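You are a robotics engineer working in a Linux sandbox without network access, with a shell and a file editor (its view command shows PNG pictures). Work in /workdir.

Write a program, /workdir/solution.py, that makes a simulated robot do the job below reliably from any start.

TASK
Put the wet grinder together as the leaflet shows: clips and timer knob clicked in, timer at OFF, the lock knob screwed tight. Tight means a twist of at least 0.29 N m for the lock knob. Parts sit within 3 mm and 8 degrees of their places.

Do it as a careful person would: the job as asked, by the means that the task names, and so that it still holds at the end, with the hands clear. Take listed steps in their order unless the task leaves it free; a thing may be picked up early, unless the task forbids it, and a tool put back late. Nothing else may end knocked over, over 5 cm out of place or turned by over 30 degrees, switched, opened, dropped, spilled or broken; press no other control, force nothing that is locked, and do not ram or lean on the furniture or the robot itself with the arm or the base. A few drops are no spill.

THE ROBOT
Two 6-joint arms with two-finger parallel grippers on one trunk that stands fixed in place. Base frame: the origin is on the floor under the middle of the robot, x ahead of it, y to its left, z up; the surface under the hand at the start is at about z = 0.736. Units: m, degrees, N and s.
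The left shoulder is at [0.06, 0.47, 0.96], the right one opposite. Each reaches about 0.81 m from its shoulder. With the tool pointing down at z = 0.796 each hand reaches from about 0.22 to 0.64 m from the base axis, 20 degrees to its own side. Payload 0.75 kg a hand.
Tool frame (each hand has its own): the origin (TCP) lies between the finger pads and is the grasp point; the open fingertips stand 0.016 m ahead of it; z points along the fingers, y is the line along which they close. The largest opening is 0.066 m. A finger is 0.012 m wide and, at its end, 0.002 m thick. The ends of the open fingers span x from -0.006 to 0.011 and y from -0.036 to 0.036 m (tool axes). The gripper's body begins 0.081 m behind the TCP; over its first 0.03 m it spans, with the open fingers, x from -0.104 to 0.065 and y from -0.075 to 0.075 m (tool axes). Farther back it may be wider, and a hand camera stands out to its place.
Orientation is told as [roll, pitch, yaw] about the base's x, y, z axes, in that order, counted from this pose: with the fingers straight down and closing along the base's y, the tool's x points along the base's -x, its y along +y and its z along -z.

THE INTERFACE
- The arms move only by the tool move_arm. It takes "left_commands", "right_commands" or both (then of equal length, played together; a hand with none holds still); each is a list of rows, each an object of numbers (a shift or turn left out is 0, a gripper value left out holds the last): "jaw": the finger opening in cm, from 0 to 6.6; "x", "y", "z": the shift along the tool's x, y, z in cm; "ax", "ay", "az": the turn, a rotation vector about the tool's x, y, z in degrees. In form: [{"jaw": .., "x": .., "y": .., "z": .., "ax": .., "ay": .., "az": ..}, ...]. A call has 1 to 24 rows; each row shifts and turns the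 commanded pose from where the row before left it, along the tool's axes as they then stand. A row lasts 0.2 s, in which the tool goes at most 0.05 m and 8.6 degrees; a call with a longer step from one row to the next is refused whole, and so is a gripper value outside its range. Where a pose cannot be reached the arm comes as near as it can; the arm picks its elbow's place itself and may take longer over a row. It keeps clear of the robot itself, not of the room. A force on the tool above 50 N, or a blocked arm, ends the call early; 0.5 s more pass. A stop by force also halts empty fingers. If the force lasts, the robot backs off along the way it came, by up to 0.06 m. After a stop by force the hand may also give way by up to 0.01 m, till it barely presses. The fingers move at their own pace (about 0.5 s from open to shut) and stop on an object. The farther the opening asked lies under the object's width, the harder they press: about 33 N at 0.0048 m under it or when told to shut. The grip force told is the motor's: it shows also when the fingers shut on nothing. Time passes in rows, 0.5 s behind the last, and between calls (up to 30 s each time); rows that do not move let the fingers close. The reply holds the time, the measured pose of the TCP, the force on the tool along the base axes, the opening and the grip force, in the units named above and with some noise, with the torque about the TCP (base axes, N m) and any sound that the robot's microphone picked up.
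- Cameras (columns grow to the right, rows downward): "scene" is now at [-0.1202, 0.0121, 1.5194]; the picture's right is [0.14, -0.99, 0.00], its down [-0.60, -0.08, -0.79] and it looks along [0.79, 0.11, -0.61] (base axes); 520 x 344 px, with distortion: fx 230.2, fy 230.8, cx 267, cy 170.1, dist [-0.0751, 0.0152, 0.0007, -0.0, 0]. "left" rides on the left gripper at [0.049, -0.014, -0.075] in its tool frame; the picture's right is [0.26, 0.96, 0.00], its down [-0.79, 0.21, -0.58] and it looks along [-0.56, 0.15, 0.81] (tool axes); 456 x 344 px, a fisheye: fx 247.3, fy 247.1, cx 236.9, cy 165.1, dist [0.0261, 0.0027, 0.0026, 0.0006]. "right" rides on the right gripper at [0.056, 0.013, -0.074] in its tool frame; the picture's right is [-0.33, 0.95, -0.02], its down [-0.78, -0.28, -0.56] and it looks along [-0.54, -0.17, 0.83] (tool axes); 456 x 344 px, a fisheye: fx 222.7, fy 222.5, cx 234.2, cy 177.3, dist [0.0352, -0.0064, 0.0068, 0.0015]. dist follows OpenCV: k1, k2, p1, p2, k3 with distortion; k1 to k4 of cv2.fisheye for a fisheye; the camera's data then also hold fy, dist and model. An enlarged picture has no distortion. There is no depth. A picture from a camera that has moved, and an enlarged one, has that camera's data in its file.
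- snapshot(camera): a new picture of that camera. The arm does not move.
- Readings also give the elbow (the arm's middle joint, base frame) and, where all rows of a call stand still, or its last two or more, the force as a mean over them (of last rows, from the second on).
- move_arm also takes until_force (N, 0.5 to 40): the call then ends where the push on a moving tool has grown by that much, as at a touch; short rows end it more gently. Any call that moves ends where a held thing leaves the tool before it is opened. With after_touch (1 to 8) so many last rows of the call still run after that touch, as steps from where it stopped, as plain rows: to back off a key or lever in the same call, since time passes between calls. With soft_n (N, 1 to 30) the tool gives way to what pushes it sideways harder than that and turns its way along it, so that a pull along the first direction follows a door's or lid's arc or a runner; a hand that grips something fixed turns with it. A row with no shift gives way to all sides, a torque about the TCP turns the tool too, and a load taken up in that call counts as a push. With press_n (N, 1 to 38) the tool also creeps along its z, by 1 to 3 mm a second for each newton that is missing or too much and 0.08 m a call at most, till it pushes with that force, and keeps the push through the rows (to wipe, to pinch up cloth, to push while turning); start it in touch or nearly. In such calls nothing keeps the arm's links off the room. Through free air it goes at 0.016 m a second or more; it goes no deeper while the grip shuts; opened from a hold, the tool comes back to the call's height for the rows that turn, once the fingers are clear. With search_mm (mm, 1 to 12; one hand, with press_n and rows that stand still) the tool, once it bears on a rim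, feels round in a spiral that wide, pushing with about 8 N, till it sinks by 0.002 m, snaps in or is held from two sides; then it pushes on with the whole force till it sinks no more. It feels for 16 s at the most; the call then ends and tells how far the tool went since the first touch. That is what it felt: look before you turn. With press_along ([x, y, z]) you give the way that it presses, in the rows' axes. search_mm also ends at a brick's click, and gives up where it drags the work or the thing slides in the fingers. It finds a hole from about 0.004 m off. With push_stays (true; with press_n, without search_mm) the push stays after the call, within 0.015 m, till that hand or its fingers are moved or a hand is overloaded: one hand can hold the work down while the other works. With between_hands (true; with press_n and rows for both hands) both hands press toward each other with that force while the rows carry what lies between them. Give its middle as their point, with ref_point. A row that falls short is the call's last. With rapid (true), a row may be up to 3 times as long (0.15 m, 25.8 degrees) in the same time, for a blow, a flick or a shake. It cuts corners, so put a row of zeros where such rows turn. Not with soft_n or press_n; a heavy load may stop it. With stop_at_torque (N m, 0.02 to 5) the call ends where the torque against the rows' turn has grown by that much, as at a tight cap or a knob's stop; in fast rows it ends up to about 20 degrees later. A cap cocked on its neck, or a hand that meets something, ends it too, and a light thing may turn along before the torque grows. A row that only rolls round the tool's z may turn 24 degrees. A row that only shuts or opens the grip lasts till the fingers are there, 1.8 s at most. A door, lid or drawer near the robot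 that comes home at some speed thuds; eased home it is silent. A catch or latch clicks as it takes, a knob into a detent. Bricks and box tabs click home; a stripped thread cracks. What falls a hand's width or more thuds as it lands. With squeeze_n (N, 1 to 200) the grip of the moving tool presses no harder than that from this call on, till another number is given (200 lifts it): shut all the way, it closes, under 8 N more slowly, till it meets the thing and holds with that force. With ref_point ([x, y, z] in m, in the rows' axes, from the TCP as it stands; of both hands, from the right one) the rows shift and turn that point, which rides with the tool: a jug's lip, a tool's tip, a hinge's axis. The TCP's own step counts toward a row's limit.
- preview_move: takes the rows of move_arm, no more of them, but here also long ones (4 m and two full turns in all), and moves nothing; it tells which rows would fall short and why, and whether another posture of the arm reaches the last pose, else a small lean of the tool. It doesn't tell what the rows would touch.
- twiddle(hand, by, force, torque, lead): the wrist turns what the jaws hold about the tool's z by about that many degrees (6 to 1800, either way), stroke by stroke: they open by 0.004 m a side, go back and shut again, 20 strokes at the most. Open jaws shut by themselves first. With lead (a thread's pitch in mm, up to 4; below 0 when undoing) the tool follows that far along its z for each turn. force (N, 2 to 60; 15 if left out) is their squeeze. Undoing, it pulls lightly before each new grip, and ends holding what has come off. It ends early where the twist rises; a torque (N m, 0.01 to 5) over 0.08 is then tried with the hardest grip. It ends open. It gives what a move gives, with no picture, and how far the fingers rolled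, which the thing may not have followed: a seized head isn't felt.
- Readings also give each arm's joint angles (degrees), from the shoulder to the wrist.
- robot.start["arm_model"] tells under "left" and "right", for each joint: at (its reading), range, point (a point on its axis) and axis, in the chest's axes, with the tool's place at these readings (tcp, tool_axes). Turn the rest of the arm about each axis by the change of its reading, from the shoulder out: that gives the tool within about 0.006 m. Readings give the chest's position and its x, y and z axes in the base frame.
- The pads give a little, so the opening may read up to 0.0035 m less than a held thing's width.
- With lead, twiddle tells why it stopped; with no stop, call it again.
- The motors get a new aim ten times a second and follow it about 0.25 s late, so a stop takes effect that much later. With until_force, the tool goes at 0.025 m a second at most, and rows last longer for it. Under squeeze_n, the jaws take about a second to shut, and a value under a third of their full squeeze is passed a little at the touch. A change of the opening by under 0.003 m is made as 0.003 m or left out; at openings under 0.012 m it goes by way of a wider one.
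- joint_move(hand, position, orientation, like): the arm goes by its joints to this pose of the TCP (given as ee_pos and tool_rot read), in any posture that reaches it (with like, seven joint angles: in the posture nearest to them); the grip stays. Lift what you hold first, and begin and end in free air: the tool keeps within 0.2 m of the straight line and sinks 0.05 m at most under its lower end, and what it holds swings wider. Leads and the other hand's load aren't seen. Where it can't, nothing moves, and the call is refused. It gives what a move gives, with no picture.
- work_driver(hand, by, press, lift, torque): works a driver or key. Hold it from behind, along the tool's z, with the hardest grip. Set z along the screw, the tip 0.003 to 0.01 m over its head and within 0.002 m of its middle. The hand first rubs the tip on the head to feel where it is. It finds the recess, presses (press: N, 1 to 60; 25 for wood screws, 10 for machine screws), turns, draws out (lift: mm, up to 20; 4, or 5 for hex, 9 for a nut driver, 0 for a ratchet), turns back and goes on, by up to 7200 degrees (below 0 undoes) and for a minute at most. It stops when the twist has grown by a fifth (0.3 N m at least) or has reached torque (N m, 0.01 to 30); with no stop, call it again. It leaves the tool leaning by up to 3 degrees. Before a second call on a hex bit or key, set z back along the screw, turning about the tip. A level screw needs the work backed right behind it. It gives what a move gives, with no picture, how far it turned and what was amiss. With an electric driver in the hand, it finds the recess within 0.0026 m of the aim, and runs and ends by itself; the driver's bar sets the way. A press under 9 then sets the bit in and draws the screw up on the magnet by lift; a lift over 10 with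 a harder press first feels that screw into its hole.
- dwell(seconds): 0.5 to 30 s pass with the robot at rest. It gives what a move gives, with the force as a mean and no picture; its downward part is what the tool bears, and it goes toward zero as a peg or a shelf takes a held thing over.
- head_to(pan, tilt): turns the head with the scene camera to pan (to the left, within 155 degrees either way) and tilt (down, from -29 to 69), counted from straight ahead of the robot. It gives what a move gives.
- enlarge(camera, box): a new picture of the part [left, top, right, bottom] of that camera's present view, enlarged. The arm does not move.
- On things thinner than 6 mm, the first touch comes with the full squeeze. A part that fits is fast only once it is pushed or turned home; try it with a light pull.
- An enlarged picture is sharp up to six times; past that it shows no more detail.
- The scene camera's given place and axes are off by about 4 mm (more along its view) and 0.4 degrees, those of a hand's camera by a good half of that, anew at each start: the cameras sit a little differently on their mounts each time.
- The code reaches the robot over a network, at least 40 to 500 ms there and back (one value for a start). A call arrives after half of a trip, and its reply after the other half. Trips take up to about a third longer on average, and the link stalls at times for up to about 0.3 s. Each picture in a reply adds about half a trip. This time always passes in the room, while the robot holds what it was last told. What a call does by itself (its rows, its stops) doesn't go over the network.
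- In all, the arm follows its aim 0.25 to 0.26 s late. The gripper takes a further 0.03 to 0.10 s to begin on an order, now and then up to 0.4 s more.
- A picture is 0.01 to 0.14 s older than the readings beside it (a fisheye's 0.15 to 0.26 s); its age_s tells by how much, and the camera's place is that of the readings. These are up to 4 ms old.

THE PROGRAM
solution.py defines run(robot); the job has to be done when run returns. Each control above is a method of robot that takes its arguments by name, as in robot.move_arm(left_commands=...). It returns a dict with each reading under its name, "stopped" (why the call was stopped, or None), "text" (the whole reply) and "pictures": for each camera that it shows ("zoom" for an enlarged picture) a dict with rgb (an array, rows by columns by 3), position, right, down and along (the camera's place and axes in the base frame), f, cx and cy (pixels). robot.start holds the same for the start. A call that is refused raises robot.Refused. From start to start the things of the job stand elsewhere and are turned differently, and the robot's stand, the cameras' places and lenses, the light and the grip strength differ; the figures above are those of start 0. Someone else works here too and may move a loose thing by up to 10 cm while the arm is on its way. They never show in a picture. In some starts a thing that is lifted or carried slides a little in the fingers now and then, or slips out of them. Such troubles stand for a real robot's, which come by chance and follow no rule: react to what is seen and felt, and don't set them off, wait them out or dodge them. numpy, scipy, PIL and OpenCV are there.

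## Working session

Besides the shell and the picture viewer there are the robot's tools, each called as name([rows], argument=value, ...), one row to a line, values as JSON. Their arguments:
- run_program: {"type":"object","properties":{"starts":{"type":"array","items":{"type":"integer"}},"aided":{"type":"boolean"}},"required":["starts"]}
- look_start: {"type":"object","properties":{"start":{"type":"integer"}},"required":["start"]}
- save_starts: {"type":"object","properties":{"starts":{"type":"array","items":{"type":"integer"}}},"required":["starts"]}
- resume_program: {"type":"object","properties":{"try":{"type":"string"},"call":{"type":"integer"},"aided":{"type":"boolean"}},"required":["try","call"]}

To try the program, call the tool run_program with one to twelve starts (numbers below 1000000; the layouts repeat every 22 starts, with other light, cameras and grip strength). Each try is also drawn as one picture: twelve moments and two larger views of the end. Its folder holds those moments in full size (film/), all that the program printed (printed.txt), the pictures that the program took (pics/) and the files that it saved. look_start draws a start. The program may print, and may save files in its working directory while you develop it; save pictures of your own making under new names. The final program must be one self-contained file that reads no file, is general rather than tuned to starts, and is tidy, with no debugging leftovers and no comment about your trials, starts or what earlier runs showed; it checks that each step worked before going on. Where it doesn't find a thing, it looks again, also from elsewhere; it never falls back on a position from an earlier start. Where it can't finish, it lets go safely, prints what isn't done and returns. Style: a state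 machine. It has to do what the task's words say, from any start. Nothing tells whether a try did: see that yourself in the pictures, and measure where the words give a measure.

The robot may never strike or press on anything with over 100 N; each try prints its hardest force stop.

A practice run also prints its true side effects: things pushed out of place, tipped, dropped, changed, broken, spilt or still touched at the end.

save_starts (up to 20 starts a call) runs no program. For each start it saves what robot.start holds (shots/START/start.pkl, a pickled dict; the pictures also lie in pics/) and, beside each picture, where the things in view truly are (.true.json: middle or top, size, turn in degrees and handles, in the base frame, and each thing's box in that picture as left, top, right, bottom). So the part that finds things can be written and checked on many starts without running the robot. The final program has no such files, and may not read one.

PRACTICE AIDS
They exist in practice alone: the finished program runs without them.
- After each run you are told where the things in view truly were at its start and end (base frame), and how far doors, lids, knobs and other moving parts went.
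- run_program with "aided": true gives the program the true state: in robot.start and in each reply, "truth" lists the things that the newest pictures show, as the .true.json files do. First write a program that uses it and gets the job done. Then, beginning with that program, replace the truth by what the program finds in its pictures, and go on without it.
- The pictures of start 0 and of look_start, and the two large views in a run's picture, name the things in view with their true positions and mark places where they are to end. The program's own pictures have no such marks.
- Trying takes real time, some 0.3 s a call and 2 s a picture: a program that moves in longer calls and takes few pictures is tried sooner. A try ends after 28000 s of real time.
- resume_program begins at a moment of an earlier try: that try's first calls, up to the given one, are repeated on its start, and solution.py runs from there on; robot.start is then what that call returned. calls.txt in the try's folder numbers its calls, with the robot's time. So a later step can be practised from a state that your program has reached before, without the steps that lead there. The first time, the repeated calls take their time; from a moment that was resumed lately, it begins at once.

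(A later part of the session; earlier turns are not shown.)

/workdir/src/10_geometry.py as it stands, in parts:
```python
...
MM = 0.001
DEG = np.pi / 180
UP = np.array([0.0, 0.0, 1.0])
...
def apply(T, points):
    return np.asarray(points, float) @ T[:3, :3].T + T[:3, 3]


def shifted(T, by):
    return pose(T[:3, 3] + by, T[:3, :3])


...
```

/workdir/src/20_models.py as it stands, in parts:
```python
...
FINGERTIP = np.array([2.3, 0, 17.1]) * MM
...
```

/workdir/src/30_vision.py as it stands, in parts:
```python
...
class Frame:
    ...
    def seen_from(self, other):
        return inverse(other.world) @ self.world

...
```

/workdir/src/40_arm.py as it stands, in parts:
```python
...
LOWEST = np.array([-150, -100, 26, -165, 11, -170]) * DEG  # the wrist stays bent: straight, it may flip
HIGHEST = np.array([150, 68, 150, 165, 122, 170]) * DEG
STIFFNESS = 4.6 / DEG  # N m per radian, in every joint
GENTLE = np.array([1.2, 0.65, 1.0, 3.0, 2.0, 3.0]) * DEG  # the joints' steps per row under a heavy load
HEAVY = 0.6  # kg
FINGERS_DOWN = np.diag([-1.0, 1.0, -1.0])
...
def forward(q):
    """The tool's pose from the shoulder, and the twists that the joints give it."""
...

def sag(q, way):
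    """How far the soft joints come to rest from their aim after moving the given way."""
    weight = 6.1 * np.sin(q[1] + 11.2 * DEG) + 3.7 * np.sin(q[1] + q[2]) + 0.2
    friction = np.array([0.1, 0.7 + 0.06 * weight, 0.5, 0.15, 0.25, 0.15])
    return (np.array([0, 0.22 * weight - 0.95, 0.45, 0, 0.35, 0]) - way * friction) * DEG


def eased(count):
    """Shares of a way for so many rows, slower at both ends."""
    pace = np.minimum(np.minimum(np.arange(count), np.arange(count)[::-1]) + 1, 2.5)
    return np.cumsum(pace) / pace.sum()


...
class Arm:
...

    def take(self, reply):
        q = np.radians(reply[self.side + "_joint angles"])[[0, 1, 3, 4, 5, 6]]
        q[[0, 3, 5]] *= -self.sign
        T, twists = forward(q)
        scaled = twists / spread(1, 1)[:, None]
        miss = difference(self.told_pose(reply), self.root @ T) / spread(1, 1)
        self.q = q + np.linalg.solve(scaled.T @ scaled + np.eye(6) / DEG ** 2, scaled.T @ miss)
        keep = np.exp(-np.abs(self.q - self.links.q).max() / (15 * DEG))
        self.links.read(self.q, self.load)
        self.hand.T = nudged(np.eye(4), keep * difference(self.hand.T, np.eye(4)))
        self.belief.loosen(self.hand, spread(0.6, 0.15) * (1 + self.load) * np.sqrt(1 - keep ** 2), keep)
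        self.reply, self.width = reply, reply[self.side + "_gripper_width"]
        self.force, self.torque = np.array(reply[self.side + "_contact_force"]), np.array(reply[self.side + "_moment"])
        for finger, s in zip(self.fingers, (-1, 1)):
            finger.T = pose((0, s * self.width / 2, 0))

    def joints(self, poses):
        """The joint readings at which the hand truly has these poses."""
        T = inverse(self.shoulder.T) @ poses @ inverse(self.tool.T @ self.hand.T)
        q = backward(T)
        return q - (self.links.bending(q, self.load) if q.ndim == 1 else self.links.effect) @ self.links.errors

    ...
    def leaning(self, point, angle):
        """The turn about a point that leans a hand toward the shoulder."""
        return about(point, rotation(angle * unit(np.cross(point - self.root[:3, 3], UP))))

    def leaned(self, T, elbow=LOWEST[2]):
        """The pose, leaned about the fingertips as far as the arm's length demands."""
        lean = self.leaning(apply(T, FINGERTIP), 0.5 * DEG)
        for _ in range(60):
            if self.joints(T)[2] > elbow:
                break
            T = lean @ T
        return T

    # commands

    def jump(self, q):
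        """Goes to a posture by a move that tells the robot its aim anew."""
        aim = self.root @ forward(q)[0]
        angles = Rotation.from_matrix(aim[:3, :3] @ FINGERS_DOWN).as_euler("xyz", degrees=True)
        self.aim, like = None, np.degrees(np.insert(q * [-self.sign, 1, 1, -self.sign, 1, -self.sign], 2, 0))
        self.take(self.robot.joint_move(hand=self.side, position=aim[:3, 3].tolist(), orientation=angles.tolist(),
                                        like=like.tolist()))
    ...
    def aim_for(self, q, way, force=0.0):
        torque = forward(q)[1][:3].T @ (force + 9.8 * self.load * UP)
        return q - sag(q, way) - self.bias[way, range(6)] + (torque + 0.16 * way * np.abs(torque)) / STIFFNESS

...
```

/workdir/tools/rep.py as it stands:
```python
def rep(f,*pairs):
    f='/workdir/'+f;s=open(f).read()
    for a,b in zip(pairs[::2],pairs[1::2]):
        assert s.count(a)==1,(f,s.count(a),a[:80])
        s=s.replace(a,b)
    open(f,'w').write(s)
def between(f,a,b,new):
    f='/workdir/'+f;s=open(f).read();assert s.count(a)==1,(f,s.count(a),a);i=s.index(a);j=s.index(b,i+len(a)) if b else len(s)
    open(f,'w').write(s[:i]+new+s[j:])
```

```bash
cd /workdir && cat src/20_models.py
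```

```text
# ---------------------------------------------------------------- the gripper

FINGERTIP = np.array([2.3, 0, 17.1]) * MM
WIDEST = 66 * MM

FINGERS = {s: Shape(loft((17.1, -2.6, 7.2, s * 0.2, s * 1.4), (-35, -21.2, 17.3, s * 5.5, s * 24.7)),
                    loft((-35, -21.2, 17.3, s * 5.5, s * 24.7), (-62, -31, 20, s * 6.5, s * 24.7),
                         (-78, -31, 20, s * 6.5, s * 24.7), drawn=False),
                    Round(6.2, 24.7, 22, at=(12.9, 0, -62.7), axes=rot_x(-s * np.pi / 2), drawn=False))
           for s in (-1, 1)}


def palm_shape(camera):
    """The gripper behind its fingers, with the hand camera that stands out to the given place."""
    x, y, z = camera / MM
    bracket = loft((-92, -106, -100, -24, 24), (-108, -114, -56, -24, 24), (-140, -114, -30, -24, 24), drawn=False)
    return Shape(bracket, *[box(*sides, drawn=False) for sides in (
        (-40, 24, -76, 76, -108, -81), (-60, 30, -30, 30, -160, -108), (-40, 40, -45, 45, -240, -160),
        (24, x + 12, y - 12, y + 12, z - 24, z + 8))])


DECK = Shape(box(-300, 185, -620, 620, 400, 845, drawn=False))


# ---------------------------------------------------------------- the grinder

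BASE_TOP, SHAFT_TIP, BOARD = 81.8, 215.7, 10.0
SHAFT = np.outer(np.arange(SHAFT_TIP - 3, BASE_TOP, -8), UP) * MM
STUB = (-120.2, -63.4, BASE_TOP)
DRUM_FLOOR = 13.0
TOPS = {"base": BASE_TOP, "drum": DRUM_FLOOR, "cover": 9.0}  # the levels on parts at which other things can lie
ACROSS = rot_y(np.pi / 2)


def base_shape():
    return Shape(cushion(-155.3, 112.3, 117.5, 41, [(57.5, 0), (78, 0), (79.9, 0.5), (81.3, 1.9), (BASE_TOP, 3.8)]),
                 cushion(-157.7, 114.7, 120, 43.5, [(0, 0), (55, 0)], drawn=False),
                 Round(BASE_TOP, 200, 5.6), Round(200, 202.6, 5.6, 3.5), Round(202.6, SHAFT_TIP - 1.2, 3.5),
                 Round(SHAFT_TIP - 1.2, SHAFT_TIP, 3.5, 2.5),
                 Round(0, 0.5, 7.3, at=STUB), Round(0.5, 8.3, 2.7, at=STUB), Round(8.3, 9.3, 2.7, 1.7, at=STUB))


def drum_shape():
    return Shape(Round(0, DRUM_FLOOR, 93.7, bore=6.8), Round(DRUM_FLOOR, 86, 93.7, bore=90.9), 
                 Round(86, 88, 95.7, bore=90.9), Round(DRUM_FLOOR, 47.5, 11.9, bore=6.8))


def cradle_shape():
    solids = [box(-14.5, 14.5, -14.5, 14.5, 38, 43.5), Round(43.5, 63, 12.6, bore=6.2)]
    for s in (-1, 1):
        y = s * 45.2
        solids += [box(-76, 76, s * 30.2, s * 35.2, 0, 6.9), box(-11.6, 11.6, s * 35.2, s * 55.8, 0, 6.9),
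                   loft((6.9, -5.8, 5.8, y - 3.9, y + 3.9), (30.6, -5.8, 5.8, y - 3.9, y + 3.9),
                        (32.3, -5.1, 5.1, y - 3.1, y + 3.1))]
        for x0, x1, top in ((s * 70.3, s * 76, 37.8), (s * 14.5, s * 20.2, 43.5)):
            prong = [(5.4, 6.9), (5.4, top - 4), (6.6, top), (13.5, top), (18.9, 6.9)]
            solids += [box(x0, x1, -30.2, 30.2, 0, 6.9), box(x0, x1, -5.4, 5.4, 6.9, 12.8)]
            solids += [Block([(x, t * y, z) for x in (x0, x1) for y, z in prong]) for t in (-1, 1)]
    return Shape(*solids)


def stone_shape():
    return Shape(Round(-19.8, 19.8, 27.9, axes=ACROSS), Round(-22.1, -19.8, 25.6, 27.9, axes=ACROSS),
                 Round(19.8, 22.1, 27.9, 25.6, axes=ACROSS), Round(-30, 30, 4.8, axes=ACROSS))


def clip_shape():
    return Shape(box(-4.6, 4.6, -12.4, 12.4, 11.6, 22.8),
                 loft((0, -2.4, 2.4, -4.1, 4.1), (1.5, -2.4, 2.4, -5, 5), (11.6, -2.4, 2.4, -5, 5)))


def wiper_shape():
    return Shape(box(-8.1, -4.1, -10, 10, 0, 42.1), box(4.1, 8.1, -10, 10, 0, 42.1),
                 box(-4.1, 4.1, -10, -6.1, 0, 42.1), box(-4.1, 4.1, 6.1, 10, 0, 42.1),
                 box(8.1, 42, -1.7, 1.7, 0, 33.9), box(8.1, 24, -7.5, 7.5, 0, 2.5))


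def lock_shape():
    return Shape(Round(0, 14.7, 10.7), Round(14.7, 26.2, 19.6), Round(26.2, 28, 19.6, 13.8))


def cover_shape():
    return Shape(Round(0, 6.5, 89, bore=86, drawn=False), Round(6.5, 9, 96.2, bore=23.4), Round(9, 25, 26.5, bore=23.4))


def timer_shape():
    return Shape(Round(0, 10.4, 16.8), box(-15.4, 15.4, -5.3, 5.3, 10.4, 24.2), box(2.7, 13.5, -1.3, 1.3, 24.2, 24.4))


def ring_shape(radius, height):
    return Shape(Round(0, height, radius, bore=6.5))


class Hold:
    """The pose of a hand on a part: the fingers close on a point and lean about the line along which they close."""

    def __init__(self, point, width, lean, across=0, depth=5.5, cost=0.0):
        R = rot_z(across * DEG) @ rot_y(np.pi - lean * DEG)
        beyond = max(3.0, depth - 4 * abs(np.sin(lean * DEG))) * MM
        self.point, self.width = np.array(point) * MM, width * MM
        self.T = pose(self.point + R @ (beyond * UP - FINGERTIP), R)
        self.cost = cost + (lean / 40) ** 2


def holds(point, width, lean, step=5, **how):
    return [Hold(point, width, a, **how) for a in np.arange(-lean, lean + 1, step)]


def clip_holds():
    """Holds on the ends of a clip's head; the slanting ones stay clear of what the clip may lie on."""
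    slanting = [(a, np.cos(a * DEG), np.sin(a * DEG)) for a in (*range(8, 33, 4), *range(50, 131, 10))]
    return holds((0, 0, 19.5), 24.9, 16, 4, depth=4.5) + [
        Hold((s * (min(3.6 - 4.9 * abs(cos), 2.6) - 3 * sin), 0, 17.2 + 3.8 * cos), 24.9, s * a, depth=3,
             cost=20 * (a > 32))
        for a, cos, sin in slanting for s in (-1, 1)]


CLIP_PRESSES = [Hold((np.clip(a, -3, 3), 0, 27.6), 0, a, depth=3, cost=(a / 4) ** 2) for a in range(-8, 9, 2)]
KNOB_PRESSES = [Hold((0, 0, 31), 0, a, across, depth=3) for a in range(-40, 41, 10) for across in range(0, 360, 30)]


def turns(count, about_axis=rot_z):
    return [pose(R=about_axis(2 * np.pi * k / count)) for k in range(count)]


def place(x, y, z, yaw=0):
    return pose(np.array([x, y, z]) * MM, rot_z(yaw * DEG))


class Kind:
    """What is known of a kind of part before it is seen.

    alike: turns that leave it unchanged; rests: its other ways of lying; on, seats: where it belongs;
    entry: the height (mm) over its seat at which it first meets what takes it; mass: in kg.
    """

    def __init__(self, name, shape, colour, alike, grips=(), on=None, seats=(), entry=0.0, rests=(), mass=0.02):
        self.name, self.shape, self.colour, self.alike = name, shape, colour, np.array(alike)
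        self.holds, self.on, self.seats, self.entry, self.mass = list(grips), on, seats, entry * MM, mass
        self.rests = [np.eye(3)] + list(rests)

    def period(self, rest):
        """The turn about the vertical, in degrees, after which it lies as before."""
        return next(a for a in (10, 180, 360) if np.isclose(rest @ self.alike[:, :3, :3], rot_z(a * DEG) @ rest).all((1, 2)).any())


def ring(name, colour, radius, height, level, grip, rests=()):
    return Kind(name, ring_shape(radius, height), colour, turns(36) + [about(height / 2 * MM * UP, rot_x(np.pi)) @ T for T in turns(36)],
                holds((0, 0, grip), 2 * radius, 60 if not rests else 90), "base", [place(0, 0, level)],
                SHAFT_TIP - level, rests)


def catalogue():
    """The kinds of parts in the order of the leaflet."""
    sideways = [rot_x(np.pi / 2), rot_x(-np.pi / 2)]
    return [
        Kind("base", base_shape(), "white", turns(1), 
             [h for a in range(0, 360, 15) for h in holds((0, 0, BASE_TOP + 18), 11.2, 70, across=a, depth=14)], mass=2.5),
        ring("coupling", "dark", 25.6, 11.5, BASE_TOP, 8.0),
        Kind("drum", drum_shape(), "grey", turns(36), holds((0, 0, 41), 23.8, 40, 2.5, depth=10), "base",
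             [place(0, 0, 93.3)], SHAFT_TIP - 93.3, mass=1.5),
        ring("collar", "blue", 11.5, 9.5, 141, 7.5),
        Kind("cradle", cradle_shape(), "white", turns(2),
             [h for a in range(0, 180, 10) for h in holds((0, 0, 55), 25.2, 50, across=a, depth=7)], "base",
             [place(0, 0, 114.1, 90)], SHAFT_TIP - 150.5, mass=0.1),
        Kind("stone", stone_shape(), "grey", [a @ b for a in turns(2) for b in turns(90, rot_x)],
             holds((0, 0, 0), 55.8, 24, 3, depth=7), "cradle", [place(44.2, 0, 20), place(-44.2, 0, 20, 180)], 29,
             mass=0.25),
        Kind("clip", clip_shape(), "yellow", turns(2), clip_holds(), "cradle",
             [place(73, 0, 26.4), place(-73, 0, 26.4, 180)], 12, [ACROSS, rot_x(np.pi)]),
        Kind("wiper", wiper_shape(), "green", turns(1),
             [h for a in (0, 180) for h in holds((0, 0, 34), 20, 50, across=a, depth=9)], "cradle",
             [place(0, 45.2, 6.9, 90), place(0, -45.2, 6.9, -90)], 26, sideways + [rot_y(-np.pi / 2)]),
        ring("sleeve", "grey", 10.5, 19.2, 177.3, 12, [ACROSS]),
        ring("washer", "yellow", 16.2, 8.6, 196.5, 7.2),
        Kind("lock knob", lock_shape(), "dark", turns(36), holds((0, 0, 20), 39.2, 45, depth=7), "base",
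             [place(0, 0, 205.1)], SHAFT_TIP - 205.1),
        Kind("cover", cover_shape(), "white", turns(36), holds((0, 0, 18.5), 53, 50, depth=7), "base",
             [place(0, 0, 175)], 48, mass=0.1),
        Kind("timer knob", timer_shape(), "red", turns(1),
             [h for a in (0, 180) for h in holds((0, 0, 19), 10.6, 60, across=a)]
             + [h for a in (90, 270) for h in holds((0, 0, 19), 31, 60, across=a, cost=0.5)], "base",
             [place(STUB[0], STUB[1], BASE_TOP + 2.4)], 7),
    ]
```

```bash
cd /workdir && cat src/30_vision.py; cat dev/dbg.py; cat dev/skip.py; cat dev/hook.py; cat /tmp/x.py
```

```text
# ---------------------------------------------------------------- frames, pictures and the belief about them

class Frame:
    """A pose in its parent frame, or in the world if it has none."""
    size = 6

    def __init__(self, T=None, parent=None):
        self.T = np.eye(4) if T is None else T
        self.parent = parent

    @property
    def world(self):
        return self.T if self.parent is None else self.parent.world @ self.T

    @property
    def at(self):
        return self.world[:3, 3]

    def chain(self):
        return [self] + (self.parent.chain() if self.parent else [])

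    def seen_from(self, other):
        return inverse(other.world) @ self.world

    def basis(self):
        """The twists that the frame's unknowns give it."""
        return np.eye(6)

    def nudge(self, change):
        self.T = nudged(self.T, change)


class Body(Frame):
    name = ""

    def __init__(self, shape, T=None, parent=None):
        super().__init__(T, parent)
        self.shape, self.scale = shape, 1.0

    def point(self, local):
        return apply(self.world, np.asarray(local) * self.scale)

    def local(self, points):
        return apply(inverse(self.world), points) / self.scale

    def sized(self, T):
        """Poses from the catalogue, at this body's size."""
        T = np.array(T)
        T[..., :3, 3] *= self.scale
        return T

    @property
    def middle(self):
        return self.point(self.shape.middle)

    def distance(self, points, limit):
        """Signed distances of points from the body, up to a limit."""
        local = self.local(points)
        near = (np.abs(local - self.shape.middle) < self.shape.half + limit).all(-1)
        distance = np.full(near.shape, limit)
        if near.any():
            distance[near] = np.minimum(self.shape.distance(local[near]) * self.scale, limit)
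        return distance

    def hides(self, points, eye):
        return self.shape.hides(self.local(points), self.local(eye))


class Part(Body):
    def __init__(self, kind):
        super().__init__(kind.shape)
        self.kind, self.name, self.mass = kind, kind.name, kind.mass
        self.found = self.fast = False
        self.done = kind.name == "base"
        self.seat = None
        self.last_seen = []

    def lose(self):
        self.found, self.last_seen = self.done, [self.at]

    def offset(self, place):
        """The twist that takes a place to the part, in the axes of the place's parent."""
        T = self.seen_from(place.parent) @ self.sized(self.kind.alike)
        return difference(T[(T[:, :3, :3] * place.T[:3, :3]).sum((1, 2)).argmax()], place.T)

    def seated(self):
        """Whether it is in its place, though perhaps not yet pressed or screwed home."""
        rise = {"lock knob": 9, "clip": 4.5, "timer knob": 4.5}.get(self.name, 3)
        return bool(self.seat) and (np.abs(self.offset(self.seat)) < spread((3, 3, rise), 6)).all()

    @property
    def entry(self):
        return self.kind.entry * self.scale

    def cloud(self):
        return self.shape.cloud(float(np.clip(self.shape.reach / 14, 2 * MM, 12 * MM))) * self.scale

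    def resting(self, spot, R):
        """Its pose when it lies, turned by R, with its middle over a spot of the ground."""
        p = spot - R @ self.shape.middle * self.scale
        p[2] = spot[2] - (self.cloud() @ R[2]).min()
        return pose(p, R)


def camera_pose(picture):
    u, _, vt = np.linalg.svd(np.array([picture["right"], picture["down"], picture["along"]]).T)
    return pose(picture["position"], u @ vt)


def doubled(normals):
    x, y = normals[..., 0], normals[..., 1]
    return np.stack([x * x - y * y, 2 * x * y], -1)


def sample(image, uv):
    flat = np.asarray(uv, np.float32).reshape(-1, 2)
    grid = np.resize(flat, (len(flat) // 512 + 1, 512, 2))
    values = cv2.remap(image, grid, None, cv2.INTER_LINEAR, borderMode=cv2.BORDER_REPLICATE)
    return values.reshape(-1, *image.shape[2:])[:len(flat)].reshape(uv.shape[:-1] + image.shape[2:])


class View:
    """A picture with its lens and the frame of its camera."""

    def __init__(self, picture, camera):
        self.camera = camera
        self.rgb = cv2.GaussianBlur(np.asarray(picture["rgb"], np.float32), (0, 0), 0.8)
        self.size = np.array(self.rgb.shape[1::-1])
        self.focus = np.array([picture["f"], picture.get("fy", picture["f"])])
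        self.centre = np.array([picture["cx"], picture["cy"]]) - 0.5
        self.lens, self.dist = picture.get("model"), picture.get("dist")
        tone = np.log(self.rgb + 25)
        self.tone = tone + 0.7 * (tone - tone.mean(2, keepdims=True))
        self.fields = {}

    def pixels(self, seen):
        """Picture positions of points that are given in the camera's axes."""
        if self.lens == "fisheye":
            r = np.hypot(seen[..., :1], seen[..., 1:2]) + 1e-12
            a = np.minimum(np.arctan2(r, seen[..., 2:]), 1.5)
            flat = seen[..., :2] * (a / r * np.polyval(np.r_[self.dist[::-1], 1], a * a))
        else:
            flat = seen[..., :2] / np.maximum(seen[..., 2:], 1e-3)
            if self.lens:
                k1, k2, p1, p2, k3 = self.dist
                x, y = flat[..., 0], flat[..., 1]
                rr = x * x + y * y
                gain = 1 + rr * (k1 + rr * (k2 + rr * k3))
                flat = np.stack([x * gain + 2 * p1 * x * y + p2 * (rr + 2 * x * x),
                                 y * gain + 2 * p2 * x * y + p1 * (rr + 2 * y * y)], -1)
        return flat * self.focus + self.centre

    def project(self, points):
        return self.pixels(apply(inverse(self.camera.world), points))

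    def shows(self, uv, margin=3):
        inside = ((uv > margin) & (uv < self.size - 1 - margin)).all(-1)
        if self.lens == "fisheye":
            inside &= (((uv - self.centre) / self.focus) ** 2).sum(-1) < 1.04
        return inside

    def pixel_size(self, point):
        return np.linalg.norm(point - self.camera.at) / self.focus[0]

    def field(self, blur):
        """Edge directions as doubled angles, with a length near 1 on clear edges."""
        if blur not in self.fields:
            gx, gy = (cv2.Scharr(self.tone, -1, *d) / 32 for d in ((1, 0), (0, 1)))
            xx, yy, xy = (gx * gx).sum(2), (gy * gy).sum(2), (gx * gy).sum(2)
            field = np.dstack([xx - yy, 2 * xy]) / (xx + yy + 0.04 ** 2)[..., None]
            self.fields[blur] = cv2.GaussianBlur(field, (0, 0), blur) if blur else field
        return self.fields[blur]

    def unhidden(self, points, bodies):
        keep, eye = self.shows(self.project(points)), self.camera.at
        for body in bodies:
            if keep.any():
                keep[keep] = ~body.hides(points[keep], eye)
        return keep

    def outline(self, body, others=(), gap=3.0):
        """The body's visible edge points (own axes), their picture positions and their normals there."""
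        every = max(1, round(gap * self.pixel_size(body.middle) / Shape.SPACING))
        points, along, lifted = body.shape.outline(body.local(self.camera.at), every)
        keep = self.unhidden(body.point(lifted), [other for other in others if other is not body])
        points, along = points[keep], along[keep]
        uv = self.project(body.point(points))
        run = unit(self.project(body.point(points + 0.1 * MM * along)) - uv)
        return points, uv, run[:, ::-1] * [1, -1]

    def colours(self, part, others):
        """The picture's colours at the points of a part that show."""
        points, eye = part.cloud() / part.scale, part.local(self.camera.at)
        points = part.point(points[~part.shape.hides(points + MM * unit(eye - points), eye)])
        return sample(self.rgb, self.project(points[self.unhidden(points, [other for other in others if other is not part])]))

    def agreement(self, uv, normals, blur=0):
        return (sample(self.field(blur), uv) * doubled(normals)).sum(-1)

    def best_shift(self, uv, normals, span, blur):
        """The shift in pixels at which an outline fits best, and its score there."""
        corner = np.floor(uv.min(0)).astype(int)
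        cell = np.round(uv - corner).astype(int)
        w, h = cell.max(0) + 1
        stamp = np.zeros((h, w, 2), np.float32)
        np.add.at(stamp, (cell[:, 1], cell[:, 0]), doubled(normals) / (len(uv) + 10))
        move = np.float32([[1, 0, span - corner[0]], [0, 1, span - corner[1]]])
        area = cv2.warpAffine(self.field(blur), move, (w + 2 * span, h + 2 * span), flags=cv2.INTER_NEAREST)
        _, score, _, spot = cv2.minMaxLoc(cv2.matchTemplate(area, stamp, cv2.TM_CCORR))
        return np.array(spot) - span, score

    def crossings(self, uv, normals, span):
        """Offsets and weights of the three clearest edges along each normal."""
        steps = np.arange(-span - 1.5, span + 1.6, 0.5)
        line = uv[:, None] + steps[:, None] * normals[:, None]
        side = (normals[:, ::-1] * [1, -1])[:, None]
        tone = sum(sample(self.tone, line + k * side) for k in (-1.3, 0, 1.3)) / 3
        slope = np.linalg.norm(tone[:, 2:] - tone[:, :-2], axis=2)
        a, b, c = slope[:, :-2], slope[:, 1:-1], slope[:, 2:]
        offset = steps[2:-2] + 0.25 * (a - c) / np.minimum(a - 2 * b + c, -1e-9)
        aligned = self.agreement(line[:, 2:-2], normals[:, None])
        weight = np.where((b >= a) & (b > c) & (aligned > 0.1), aligned * b / (b + 0.05), 0)
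        best = np.argsort(-weight, axis=1)[:, :3]
        return np.take_along_axis(offset, best, 1), np.take_along_axis(weight, best, 1)


class Match:
    """The edges that a picture shows within a span (pixels) of a body's outline."""

    def __init__(self, view, body, others, span):
        self.view, self.body, self.span = view, body, span
        self.points, self.uv, self.normals = view.outline(body, others)
        self.count = len(self.points)
        self.offsets, self.weights = view.crossings(self.uv, self.normals, np.ceil(span))
        self.score = view.agreement(self.uv, self.normals).sum() / (self.count + 1)

    def gaps(self):
        """How far each point now lies from its likeliest edge, and the weight of that measurement."""
        moved = self.view.project(self.body.point(self.points)) - self.uv
        gaps = self.offsets - (moved * self.normals).sum(1)[:, None]
        trust = self.weights / (1 + (gaps / (0.6 * self.span)) ** 2) ** 2
        pick = np.arange(self.count), trust.argmax(1)
        noise = np.hypot(0.5, 0.25 * MM / self.view.pixel_size(self.body.middle))
        return gaps[pick], trust[pick] / noise ** 2 / (1 + trust[pick].sum() / 30)


class Belief:
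    """One Gaussian over the size of the parts and the poses of all uncertain frames."""

    def __init__(self):
        self.scale = 1.0
        self.cov = np.array([[0.025 ** 2]])
        self.slots = {}

    def remember(self):
        return self.scale, self.cov.copy(), dict(self.slots), [(f, dict(vars(f))) for f in self.slots]

    def recall(self, memory):
        self.scale, self.cov, self.slots = memory[0], memory[1].copy(), dict(memory[2])
        for frame, values in memory[3]:
            vars(frame).update(values)

    def loosen(self, frame, deviations, keep=1.0):
        """Adds uncertainty to a frame, keeping the given share of what it had."""
        if frame not in self.slots:
            self.slots[frame] = slice(len(self.cov), len(self.cov) + frame.size)
            self.cov = np.pad(self.cov, (0, frame.size))
        slot = self.slots[frame]
        self.cov[slot] *= keep
        self.cov[:, slot] *= keep
        self.cov[slot, slot] += np.diag(deviations ** 2)

    def put(self, frame, parent, T, deviations):
        """Gives a frame a new pose in a parent, unrelated to what was believed of it."""
        frame.parent, frame.T = parent, T
        self.loosen(frame, deviations, keep=0)
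        self.nudge(np.zeros(len(self.cov)))

    def hang(self, frame, parent):
        """Lets a frame ride on another parent from now on."""
        motion, axes = self.motion(frame, parent), parent.world[:3, :3].T
        change = np.eye(len(self.cov))
        change[self.slots[frame]] = np.vstack([axes @ motion[:3], axes @ motion[3:6]])
        self.cov = change @ self.cov @ change.T
        frame.T, frame.parent = frame.seen_from(parent), parent

    def nudge(self, change):
        self.scale *= np.exp(change[0])
        for frame, slot in self.slots.items():
            frame.nudge(change[slot])
            if isinstance(frame, Part):
                frame.scale = self.scale

    def motion(self, frame, other):
        """How the unknowns shift, turn and grow a frame against another, in the world's axes."""
        motion = np.zeros((7, len(self.cov)))
        motion[6, 0] = isinstance(frame, Part)
        for sign, end in ((1, frame), (-1, other)):
            for link in end.chain():
                if link in self.slots:
                    axes = link.parent.world[:3, :3] if link.parent else np.eye(3)
                    shift, turn = axes @ link.basis().reshape(2, 3, -1)
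                    shift = shift + np.cross(turn.T, frame.at - link.at).T
                    motion[:6, self.slots[link]] += sign * np.vstack([shift, turn])
        return motion

    def deviations(self, frame, other):
        motion = self.motion(frame, other)[:6]
        return np.sqrt(np.abs(np.diag(motion @ self.cov @ motion.T)))

    @staticmethod
    def flow(view, body, points, normals):
        """How far edge points move along their normals as the body shifts, turns and grows."""
        world = body.point(points)
        uv = view.project(world + 1e-5 * np.eye(4, 3)[:, None])
        pull = ((uv[:3] - uv[3]) * normals).sum(2).T / 1e-5
        return np.c_[pull, np.cross(world - body.at, pull), (pull * (world - body.at)).sum(1)]

    def sweep(self, view, bodies, others):
        """Tries the three most uncertain ways in which the outlines can move; gives the best change."""
        outlines = [(body, *view.outline(body, others)) for body in bodies]
        flow = np.vstack([self.flow(view, body, p, n) @ self.motion(body, view.camera) for body, p, _, n in outlines])
        if len(flow) < 8:
            return np.zeros(len(self.cov))
        some = slice(None, None, len(flow) // 220 + 1)
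        flow = flow[some] / np.sqrt(len(flow[some]))
        variances, modes = np.linalg.eigh(flow @ self.cov @ flow.T)
        sigmas = np.sqrt(np.abs(variances[-3:])) + 1e-6
        ways = self.cov @ flow.T @ modes[:, -3:] / sigmas ** 2
        step = max(1.5, np.prod(5 * sigmas + 2) ** (1 / 3) / 22)
        grid = np.stack(np.meshgrid(*[step * np.arange(-n, n + 1) for n in (2.7 * sigmas / step).round()]), -1).reshape(-1, 3)
        points, drift = [], []
        for body, p, _, _ in outlines:
            twist, arm = (self.motion(body, view.camera) @ ways).T, (body.point(p) - body.at)[:, None]
            points.append(body.point(p))
            drift.append(twist[:, :3] + np.cross(twist[:, 3:6], arm) + twist[:, 6:] * arm)
        uv = view.project(np.vstack(points)[some] + np.einsum("gk,nkd->gnd", grid, np.vstack(drift)[some]))
        normals = np.vstack([o[3] for o in outlines])[some]
        score = (view.agreement(uv, normals, round(step)) * view.shows(uv)).mean(1)
        return ways @ grid[np.argmax(score * np.exp(-0.015 * ((grid / sigmas) ** 2).sum(1)))]

    def fit(self, pairs, others, spans, start=None):
        """Updates the belief until, for each pair of view and body, the outline lies on the picture's edges."""
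        state = np.zeros(len(self.cov)) if start is None else start
        self.nudge(state)
        for span in spans:
            matches = [Match(view, body, others, span) for view, body in pairs]
            used = [(m, self.motion(m.body, m.view.camera), self.flow(m.view, m.body, m.points, m.normals))
                    for m in matches if m.count > 3]
            for _ in range(3):
                information, pull = np.zeros_like(self.cov), np.zeros_like(state)
                for match, motion, flow in used:
                    gaps, weights = match.gaps()
                    information += motion.T @ ((flow.T * weights) @ flow) @ motion
                    pull += (gaps * weights) @ flow @ motion
                damping = np.eye(len(state)) + self.cov @ information
                change = np.linalg.solve(damping, self.cov @ (pull + information @ state)) - state
                self.nudge(change)
                state = state + change
        cov = np.linalg.solve(damping, self.cov)
        self.cov = (cov + cov.T) / 2
        return matches

    def observe(self, view, bodies, others, groups):
        """Fits the bodies that show in a picture, leaving out those that are not where they were believed to be.

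        The coarse search goes by the given groups of bodies, which move independently. Gives the matches by body.
        """
        shown = [body for body in bodies if len(view.outline(body, others)[0]) >= 10]
        if not shown:
            return {}
        memory = self.remember()
        groups = [[body for body in group if body in shown] for group in groups]
        start = sum(self.sweep(view, group, others) for group in list(filter(None, groups)) or [shown])
        matches = {m.body: m for m in self.fit([(view, body) for body in shown], others, (6, 4, 2.5, 2), start)}
        sound = [body for body in shown if matches[body].score > SEEN]
        if len(sound) < len(shown):
            self.recall(memory)
            if sound:
                matches.update({m.body: m for m in self.fit([(view, b) for b in sound], others, (6, 4, 2.5, 2), start)})
        return matches


SEEN = 0.27  # the share of an outline that must lie on edges
class Proxy:
    def __init__(s,robot): s.r=robot;s.n=0;s.t=0;s.truth=None;s.log=[]
    def __getstate__(s): return dict(n=s.n,t=s.t,truth=None,log=[])
    def __setstate__(s,d): s.__dict__.update(d)
    def __getattr__(s,k):
        a=getattr(s.__dict__['r'],k)
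        if k in('start','Refused'): return a
        def f(**kw):
            s.n+=1;r=a(**kw);s.t=r.get('time_s',s.t)
            if r.get('pictures'): s.truth=r.get('truth')
            s.log.append((s.n,k,kw,{x:y for x,y in r.items() if x!='pictures'}))
            x=[l for l in r['text'].splitlines() if any(w in l.lower() for w in('sound','heard','click','thud','crack'))]
            if x: note('SOUND',x)
            return r
        return f
PX=None;LOGF=None;NP=[0];JOB=None
def note(*w):
    print('%d %.0fs'%(PX.n,PX.t),*[np.round(x,1 if np.abs(x).max()>.9 else 3).tolist() if isinstance(x,(np.ndarray,float)) else x for x in w],file=LOGF,flush=True)
_ob=Belief.observe
def _observe(self,view,bodies,others,*a,**k):
    m=_ob(self,view,bodies,others,*a,**k);p=JOB.todo[0] if JOB.todo else None
    cv2.imwrite('v%03d.jpg'%PX.n,overlay(view,list(m)+(JOB.arm.fingers if JOB.arm else []),others,label=' '*22+'%s %s'%(JOB.now,p and p.name)))
    pickle.dump(dict(lens={k:v for k,v in vars(view).items() if k in('focus','centre','lens','dist')},cam=view.camera.world,scale=self.scale,truth=PX.truth,state=JOB.now,side=JOB.arm and JOB.arm.side,hand=JOB.arm and JOB.arm.hand.world,width=JOB.arm and JOB.arm.width,
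        bodies=[(JOB.scene.parts.index(b),b.name,b.world,getattr(b.parent,'name','grip'),m[b].score if b in m else None) for b in bodies]),open('w%03d.pkl'%PX.n,'wb'))
    s=' '.join('%s:%.2f/%d'%(b.name[:4],x.score,x.count) for b,x in m.items() if b in(p,JOB.scene.base,JOB.scene.cradle) or x.score<.4)
    e=''
    for b in m:
        T=[b.middle-t['centre'] for t in PX.truth or [] if TRUE.get(t['name'])==b.name]
        if T and b in(p,JOB.scene.base): e+=' %s%s'%(b.name[:4],(min(T,key=np.linalg.norm)*1000).round(1).tolist())
    note('  look',len(m),s,e);return m
Belief.observe=_observe
class Done(Exception): pass
def tr(name,near):
    return min([t for t in PX.truth if TRUE.get(t['name'])==name],key=lambda t:np.linalg.norm(near-t['centre']))
def save(self,name):
    class Pk(pickle.Pickler):
        def persistent_id(s,o):
            if isinstance(o,type) and globals().get(o.__name__) is o and o.__module__==Job.__module__: return o.__name__
            return SHAPES.get(id(o))
    with open('ck_%03d_%s_%s.pkl'%(PX.n,self.now,name.split()[0]),'wb') as f: Pk(f).dump(self)
def _step(self,state):
    self.now=state.__name__;name=self.todo[0].name if self.todo else '-'
    note('==',self.now,name,'cpu %.0f'%time.process_time())
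    save(self,name)
    if STOP(self.now,name): raise Done
    try: return state()
    except Trouble as t: note('TROUBLE',t);raise
Job.step=_step
View.__getstate__=lambda s:{k:v for k,v in vars(s).items() if k not in('rgb','tone','fields','raw')}
KINDS=catalogue();catalogue=lambda:KINDS
SHAPES={**{id(k):('kind',i) for i,k in enumerate(KINDS)},**{id(k.shape):('shape',i) for i,k in enumerate(KINDS)},**{id(v):('finger',i) for i,v in FINGERS.items()}}
STOP=lambda state,part:False
RESUME=None;AFTER=None
def unpickle(path):
    class Up(pickle.Unpickler):
        def persistent_load(s,i): return globals()[i] if isinstance(i,str) else FINGERS[i[1]] if i[0]=='finger' else KINDS[i[1]] if i[0]=='kind' else KINDS[i[1]].shape
    J=Up(open(path,'rb')).load();J.planner.fouling={}
    if not hasattr(J,'drag'):
        J.stage=J.choose;J.drag=12.;J.rounds=J.presses=0;J.bearing=J.upright;J.scene.sides={a:J.scene.table.at+(.57,a.sign*.29,0) for a in J.arms}
        for p in J.scene.parts: p.done=p not in J.todo;p.fast=False
        for a in J.arms: a.snapped=False;J.scene.eyes[a].palette=Palette()
    return J
def run(robot):
    global PX,LOGF,JOB
    LOGF=open('log.txt','w')
    try:
        if RESUME and robot.start.get('time_s',1)>0:
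            JOB=unpickle(RESUME);PX=JOB.robot;PX.r=robot
            AFTER(JOB) if AFTER else JOB.run(getattr(JOB,JOB.now))
        else:
            pickle.dump(robot.start,open('start.pkl','wb'));PX=Proxy(robot);JOB=Job(PX);JOB.run()
    except Done: pass
    except Exception: print(traceback.format_exc()[-900:])
    save(JOB,'END');pickle.dump(PX.log,open('calls.pkl','wb'));print('left:',[p.name for p in JOB.todo][:1])
PATIENCE=4
_fin=Job.finish
def finish(self):
    if self.todo and self.part.name not in('coupling','drum','cradle') and not (self.arm and self.arm.held):
        note('SKIP',self.part.name);print('SKIP',self.part.name);self.todo.pop(0);self.setbacks=self.rounds=self.presses=0;return self.choose
    _fin(self)
Job.finish=finish
import pickle,time,os,sys,traceback
np.set_printoptions(suppress=True,linewidth=200,precision=3)
def overlay(view,bodies,others,k=1.5,label=''):
    im=cv2.resize(cv2.cvtColor(view.raw,cv2.COLOR_RGB2BGR),None,fx=k,fy=k,interpolation=cv2.INTER_CUBIC)
    for b in bodies:
        _,uv,n=view.outline(b,others,gap=2.5)
        if len(uv):
            for p,s in zip((uv+.5)*k-.5,view.agreement(uv,n)): cv2.circle(im,(int(p[0]*8),int(p[1]*8)),6,(0,255,0) if s>.3 else (255,0,255),-1,cv2.LINE_AA,3)
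    cv2.putText(im,label,(2,14),0,.5,(0,0,0),3);cv2.putText(im,label,(2,14),0,.5,(0,255,255))
    return im
_vi=View.__init__
def _vinit(self,picture,camera): _vi(self,picture,camera);self.raw=np.asarray(picture['rgb'],np.uint8)
View.__init__=_vinit
TRUE={'grinder motor base':'base','drive coupling':'coupling','grinder drum':'drum','seal collar':'collar','roller cradle':'cradle','roller stone':'stone','batter wiper':'wiper','thrust washer':'washer','drum cover':'cover','axle clip':'clip','lock knob':'lock knob','timer knob':'timer knob','pressure sleeve':'sleeve'}
RESUME='/workdir/runs/040_start0/ck_099_carry_drum.pkl'
def AFTER(J):
    a=J.arm
    def go(dz,n,label):
        T=a.hand.world;t=PX.t
        P=np.array([a.joints(shifted(T,dz*MM*UP*(k+1)/n)) for k in range(n)])
        try: a.follow(P,free=False)
        except Trouble as e: print(str(e)[24:70])
        e=(a.q-backward(inverse(a.root)@a.aim))/DEG if a.aim is not None else None
        print(label,dz,n,'rows',len(PX.log[-1][2]['left_commands']),'moved',((a.hand.at-T[:3,3])/MM).round(0),'F',a.force,'err',e if e is None else e.round(1)[1:3],'dt %.1f'%(PX.t-t))
    GENTLE[:]*=5
    go(22,5,'short');go(22,5,'short');go(22,5,'short');go(-66,12,'down')
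    go(66,15,'long');
    go((0.8225-a.reply['left_ee_pos'][2])*1000,12,'down')
    go(120,15,'faster')
    go((0.8225-a.reply['left_ee_pos'][2])*1000,15,'down')
    go(30,15,'slower')
    go((0.8225-a.reply['left_ee_pos'][2])*1000,8,'down')
    go(30,7,'7');go(34,8,'8');go(38,9,'9')
```

```bash
cd /workdir && cp -r src /tmp/src_040 && cat tools/rep.py && cat > /tmp/e1.py <<'EOF'
from rep import rep,between
f='src/40_arm.py'
rep(f,'''STIFFNESS = 4.6 / DEG  # N m per radian, in every joint''','''STIFFNESS = np.array([2.6, 4.6, 4.6, 4.6, 4.6, 4.6]) / DEG  # N m per radian''',
'''HEAVY = 0.6  # kg''','''LIGHT, HEAVY = 0.2, 0.75  # kg''')
between(f,'def sag(q, way):','def eased(count):','''def sag(q, way, load):
    """How far the soft joints come to rest from their aim after moving the given way."""
    weight = 6.1 * np.sin(q[1] + 11.2 * DEG) + 3.7 * np.sin(q[1] + q[2]) + 0.2
    moment = -load * forward(q)[1][2]
    give = np.array([0, 0.175 * weight + 0.15, 0.33, 0, 0.03, 0]) + moment * [0, 2.33, 1.75, 3, 3, 3]
    friction = np.array([0.15, 0.085 * weight + 0.55 + 0.72 * moment[1], 0.43, 0.15, 0.22, 0.22])
    return (give - way * friction) * DEG


''')
between(f,'    def leaned(self, T, elbow=LOWEST[2]):','    # commands','''    def leaned(self, T, elbow=LOWEST[2], shoulder=np.inf):
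        """The pose, leaned about the fingertips as far as the arm's length demands."""
        lean = self.leaning(apply(T, FINGERTIP), 0.3 * DEG)
        for _ in range(100):
            q = self.joints(T)
            if q[2] > elbow and (q[1] < shoulder or q[2] > self.stretched):
                break
            T = lean @ T
        return T

    def above(self, T, height):
        """The pose raised, and leaned so far that the shoulder of a stretched arm goes up with its elbow."""
        shoulder = self.joints(T)[1] - 0.5 * height if height > MM else np.inf
        return self.leaned(shifted(T, height * UP), 28 * DEG, shoulder)

    def spared(self, T):
        """The pose, leaned outward about a weighty load so that the shoulder need not lift it."""
        for _ in range(int(10 + 30 * self.load) * (self.load > LIGHT)):
            if self.joints(T)[1] > self.q[1]:
                break
            T = self.leaning(apply(T, self.held.seen_from(self.hand)[:3, 3]), -0.1 * DEG) @ T
        return T

''')
rep(f,'''    def take(self, reply):''','''    @property
    def stretched(self):
        """Below this angle of the elbow, it strains the arm when shoulder and elbow work against each other."""
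        return (55 + 12 * self.load) * DEG

    def take(self, reply):''',
'''        torque = forward(q)[1][:3].T @ (force + 9.8 * self.load * UP)
        return q - sag(q, way) - self.bias[way, range(6)] + (torque + 0.16 * way * np.abs(torque)) / STIFFNESS''',
'''        torque = np.broadcast_to(force, 3) @ forward(q)[1][:3]
        return q - sag(q, way, self.load) - self.bias[way, range(6)] + (torque + 0.16 * way * np.abs(torque)) / STIFFNESS''')
EOF
PYTHONPATH=tools python /tmp/e1.py && grep -n "def sag" -A 12 src/40_arm.py | head -20; cat dev/off.py; cat dev/sim.py; cat tools/simall.sh; ls runs | tail -15
```

```text
def rep(f,*pairs):
    f='/workdir/'+f;s=open(f).read()
    for a,b in zip(pairs[::2],pairs[1::2]):
        assert s.count(a)==1,(f,s.count(a),a[:80])
        s=s.replace(a,b)
    open(f,'w').write(s)
def between(f,a,b,new):
    f='/workdir/'+f;s=open(f).read();assert s.count(a)==1,(f,s.count(a),a);i=s.index(a);j=s.index(b,i+len(a)) if b else len(s)
    open(f,'w').write(s[:i]+new+s[j:])
55:def sag(q, way, load):
56-    """How far the soft joints come to rest from their aim after moving the given way."""
57-    weight = 6.1 * np.sin(q[1] + 11.2 * DEG) + 3.7 * np.sin(q[1] + q[2]) + 0.2
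58-    moment = -load * forward(q)[1][2]
59-    give = np.array([0, 0.175 * weight + 0.15, 0.33, 0, 0.03, 0]) + moment * [0, 2.33, 1.75, 3, 3, 3]
60-    friction = np.array([0.15, 0.085 * weight + 0.55 + 0.72 * moment[1], 0.43, 0.15, 0.22, 0.22])
61-    return (give - way * friction) * DEG
62-
63-
64-def eased(count):
65-    """Shares of a way for so many rows, slower at both ends."""
66-    pace = np.minimum(np.minimum(np.arange(count), np.arange(count)[::-1]) + 1, 2.5)
67-    return np.cumsum(pace) / pace.sum()
import glob
for f in sorted(glob.glob('/workdir/src/*.py'))+['/workdir/dev/hook.py','/workdir/dev/dbg.py']: exec(compile(open(f).read(),f,'exec'))
def note(*w): print(*w)
def ck(run,n): return unpickle(sorted(glob.glob('/workdir/runs/%s/ck_%s*'%(run,n)))[-1])
# offline plan of the whole job: python dev/sim.py START.. ; parts are teleported
import sys
exec(open('/workdir/dev/off.py').read())
def note(*w): pass
def ready(s,run='038'):
    J=ck('%s_start%d'%(run,s),'*choose_coupling');S=J.scene;J.planner.fouling={}
    for p in S.parts: p.found=p in J.belief.slots
    if s in(1,3):
        S.base.T=shifted(S.base.T,np.array({1:(-.08,0,0),3:(-.045,-.03,0)}[s]))
    return J
def sim(J,until=None):
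    S=J.scene;out=[];n=0
    while J.todo and J.part.name!=until:
        p=J.part;t=time.process_time();n+=1
        if n>60: break
        try: st=J.choose()
        except Trouble as e: st=None;out.append('\n  !!%s'%p.name)
        t=time.process_time()-t
        if st==J.find:
            p.found=True;p.seat=Frame(p.sized(p.kind.seats)[0],S.named(p.kind.on)[0]);out.append('?'+p.name)
        elif st==J.turn_cradle:
            try: pl=J.planner.stroke(S.cradle,J.spin,J.arm);out.append('turn%s%.0f'%(pl.arm.side[0],pl.spin/DEG));a=pl.spin
            except Trouble: out.append('!!turn');a=J.spin
            S.cradle.T=S.cradle.T@pose(R=rot_z(a));continue
        elif st:
            pl=J.plan;J.arm=pl.arm
            out.append('%s:%s%.1f/%.0f%s%s'%(p.name[:4],pl.arm.side[0],pl.cost,180-tilt_of(p.world@pl.grip)/DEG,'>' if pl.stopover is not None else '','(%.0fs)'%t if t>4 else ''))
            if pl.stopover is not None: p.parent=S.table;p.T=inverse(S.table.world)@pl.stopover;continue
        p.parent,p.T=p.seat.parent,p.seat.T;J.todo.pop(0);p.done=True;J.rounds=0
    return ' '.join(out)
if __name__=='__main__' and len(sys.argv)>1:
    for s in map(int,sys.argv[1:]):
        J=ready(s);print(s,'D',[round(float(np.linalg.norm((J.scene.base.at-a.root[:3,3])[:2])),3) for a in J.arms],sim(J),flush=True)
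export OMP_NUM_THREADS=1
python dev/sim.py 0 1 2 3 4 5 > /tmp/a.txt 2>&1 &  python dev/sim.py 6 7 8 9 10 11 > /tmp/b.txt 2>&1; wait; cat /tmp/a.txt /tmp/b.txt
038_start9
039_start9
040_start0
040_start1
040_start10
040_start11
040_start2
040_start3
040_start4
040_start5
040_start6
040_start7
040_start8
040_start9
041_start0
```

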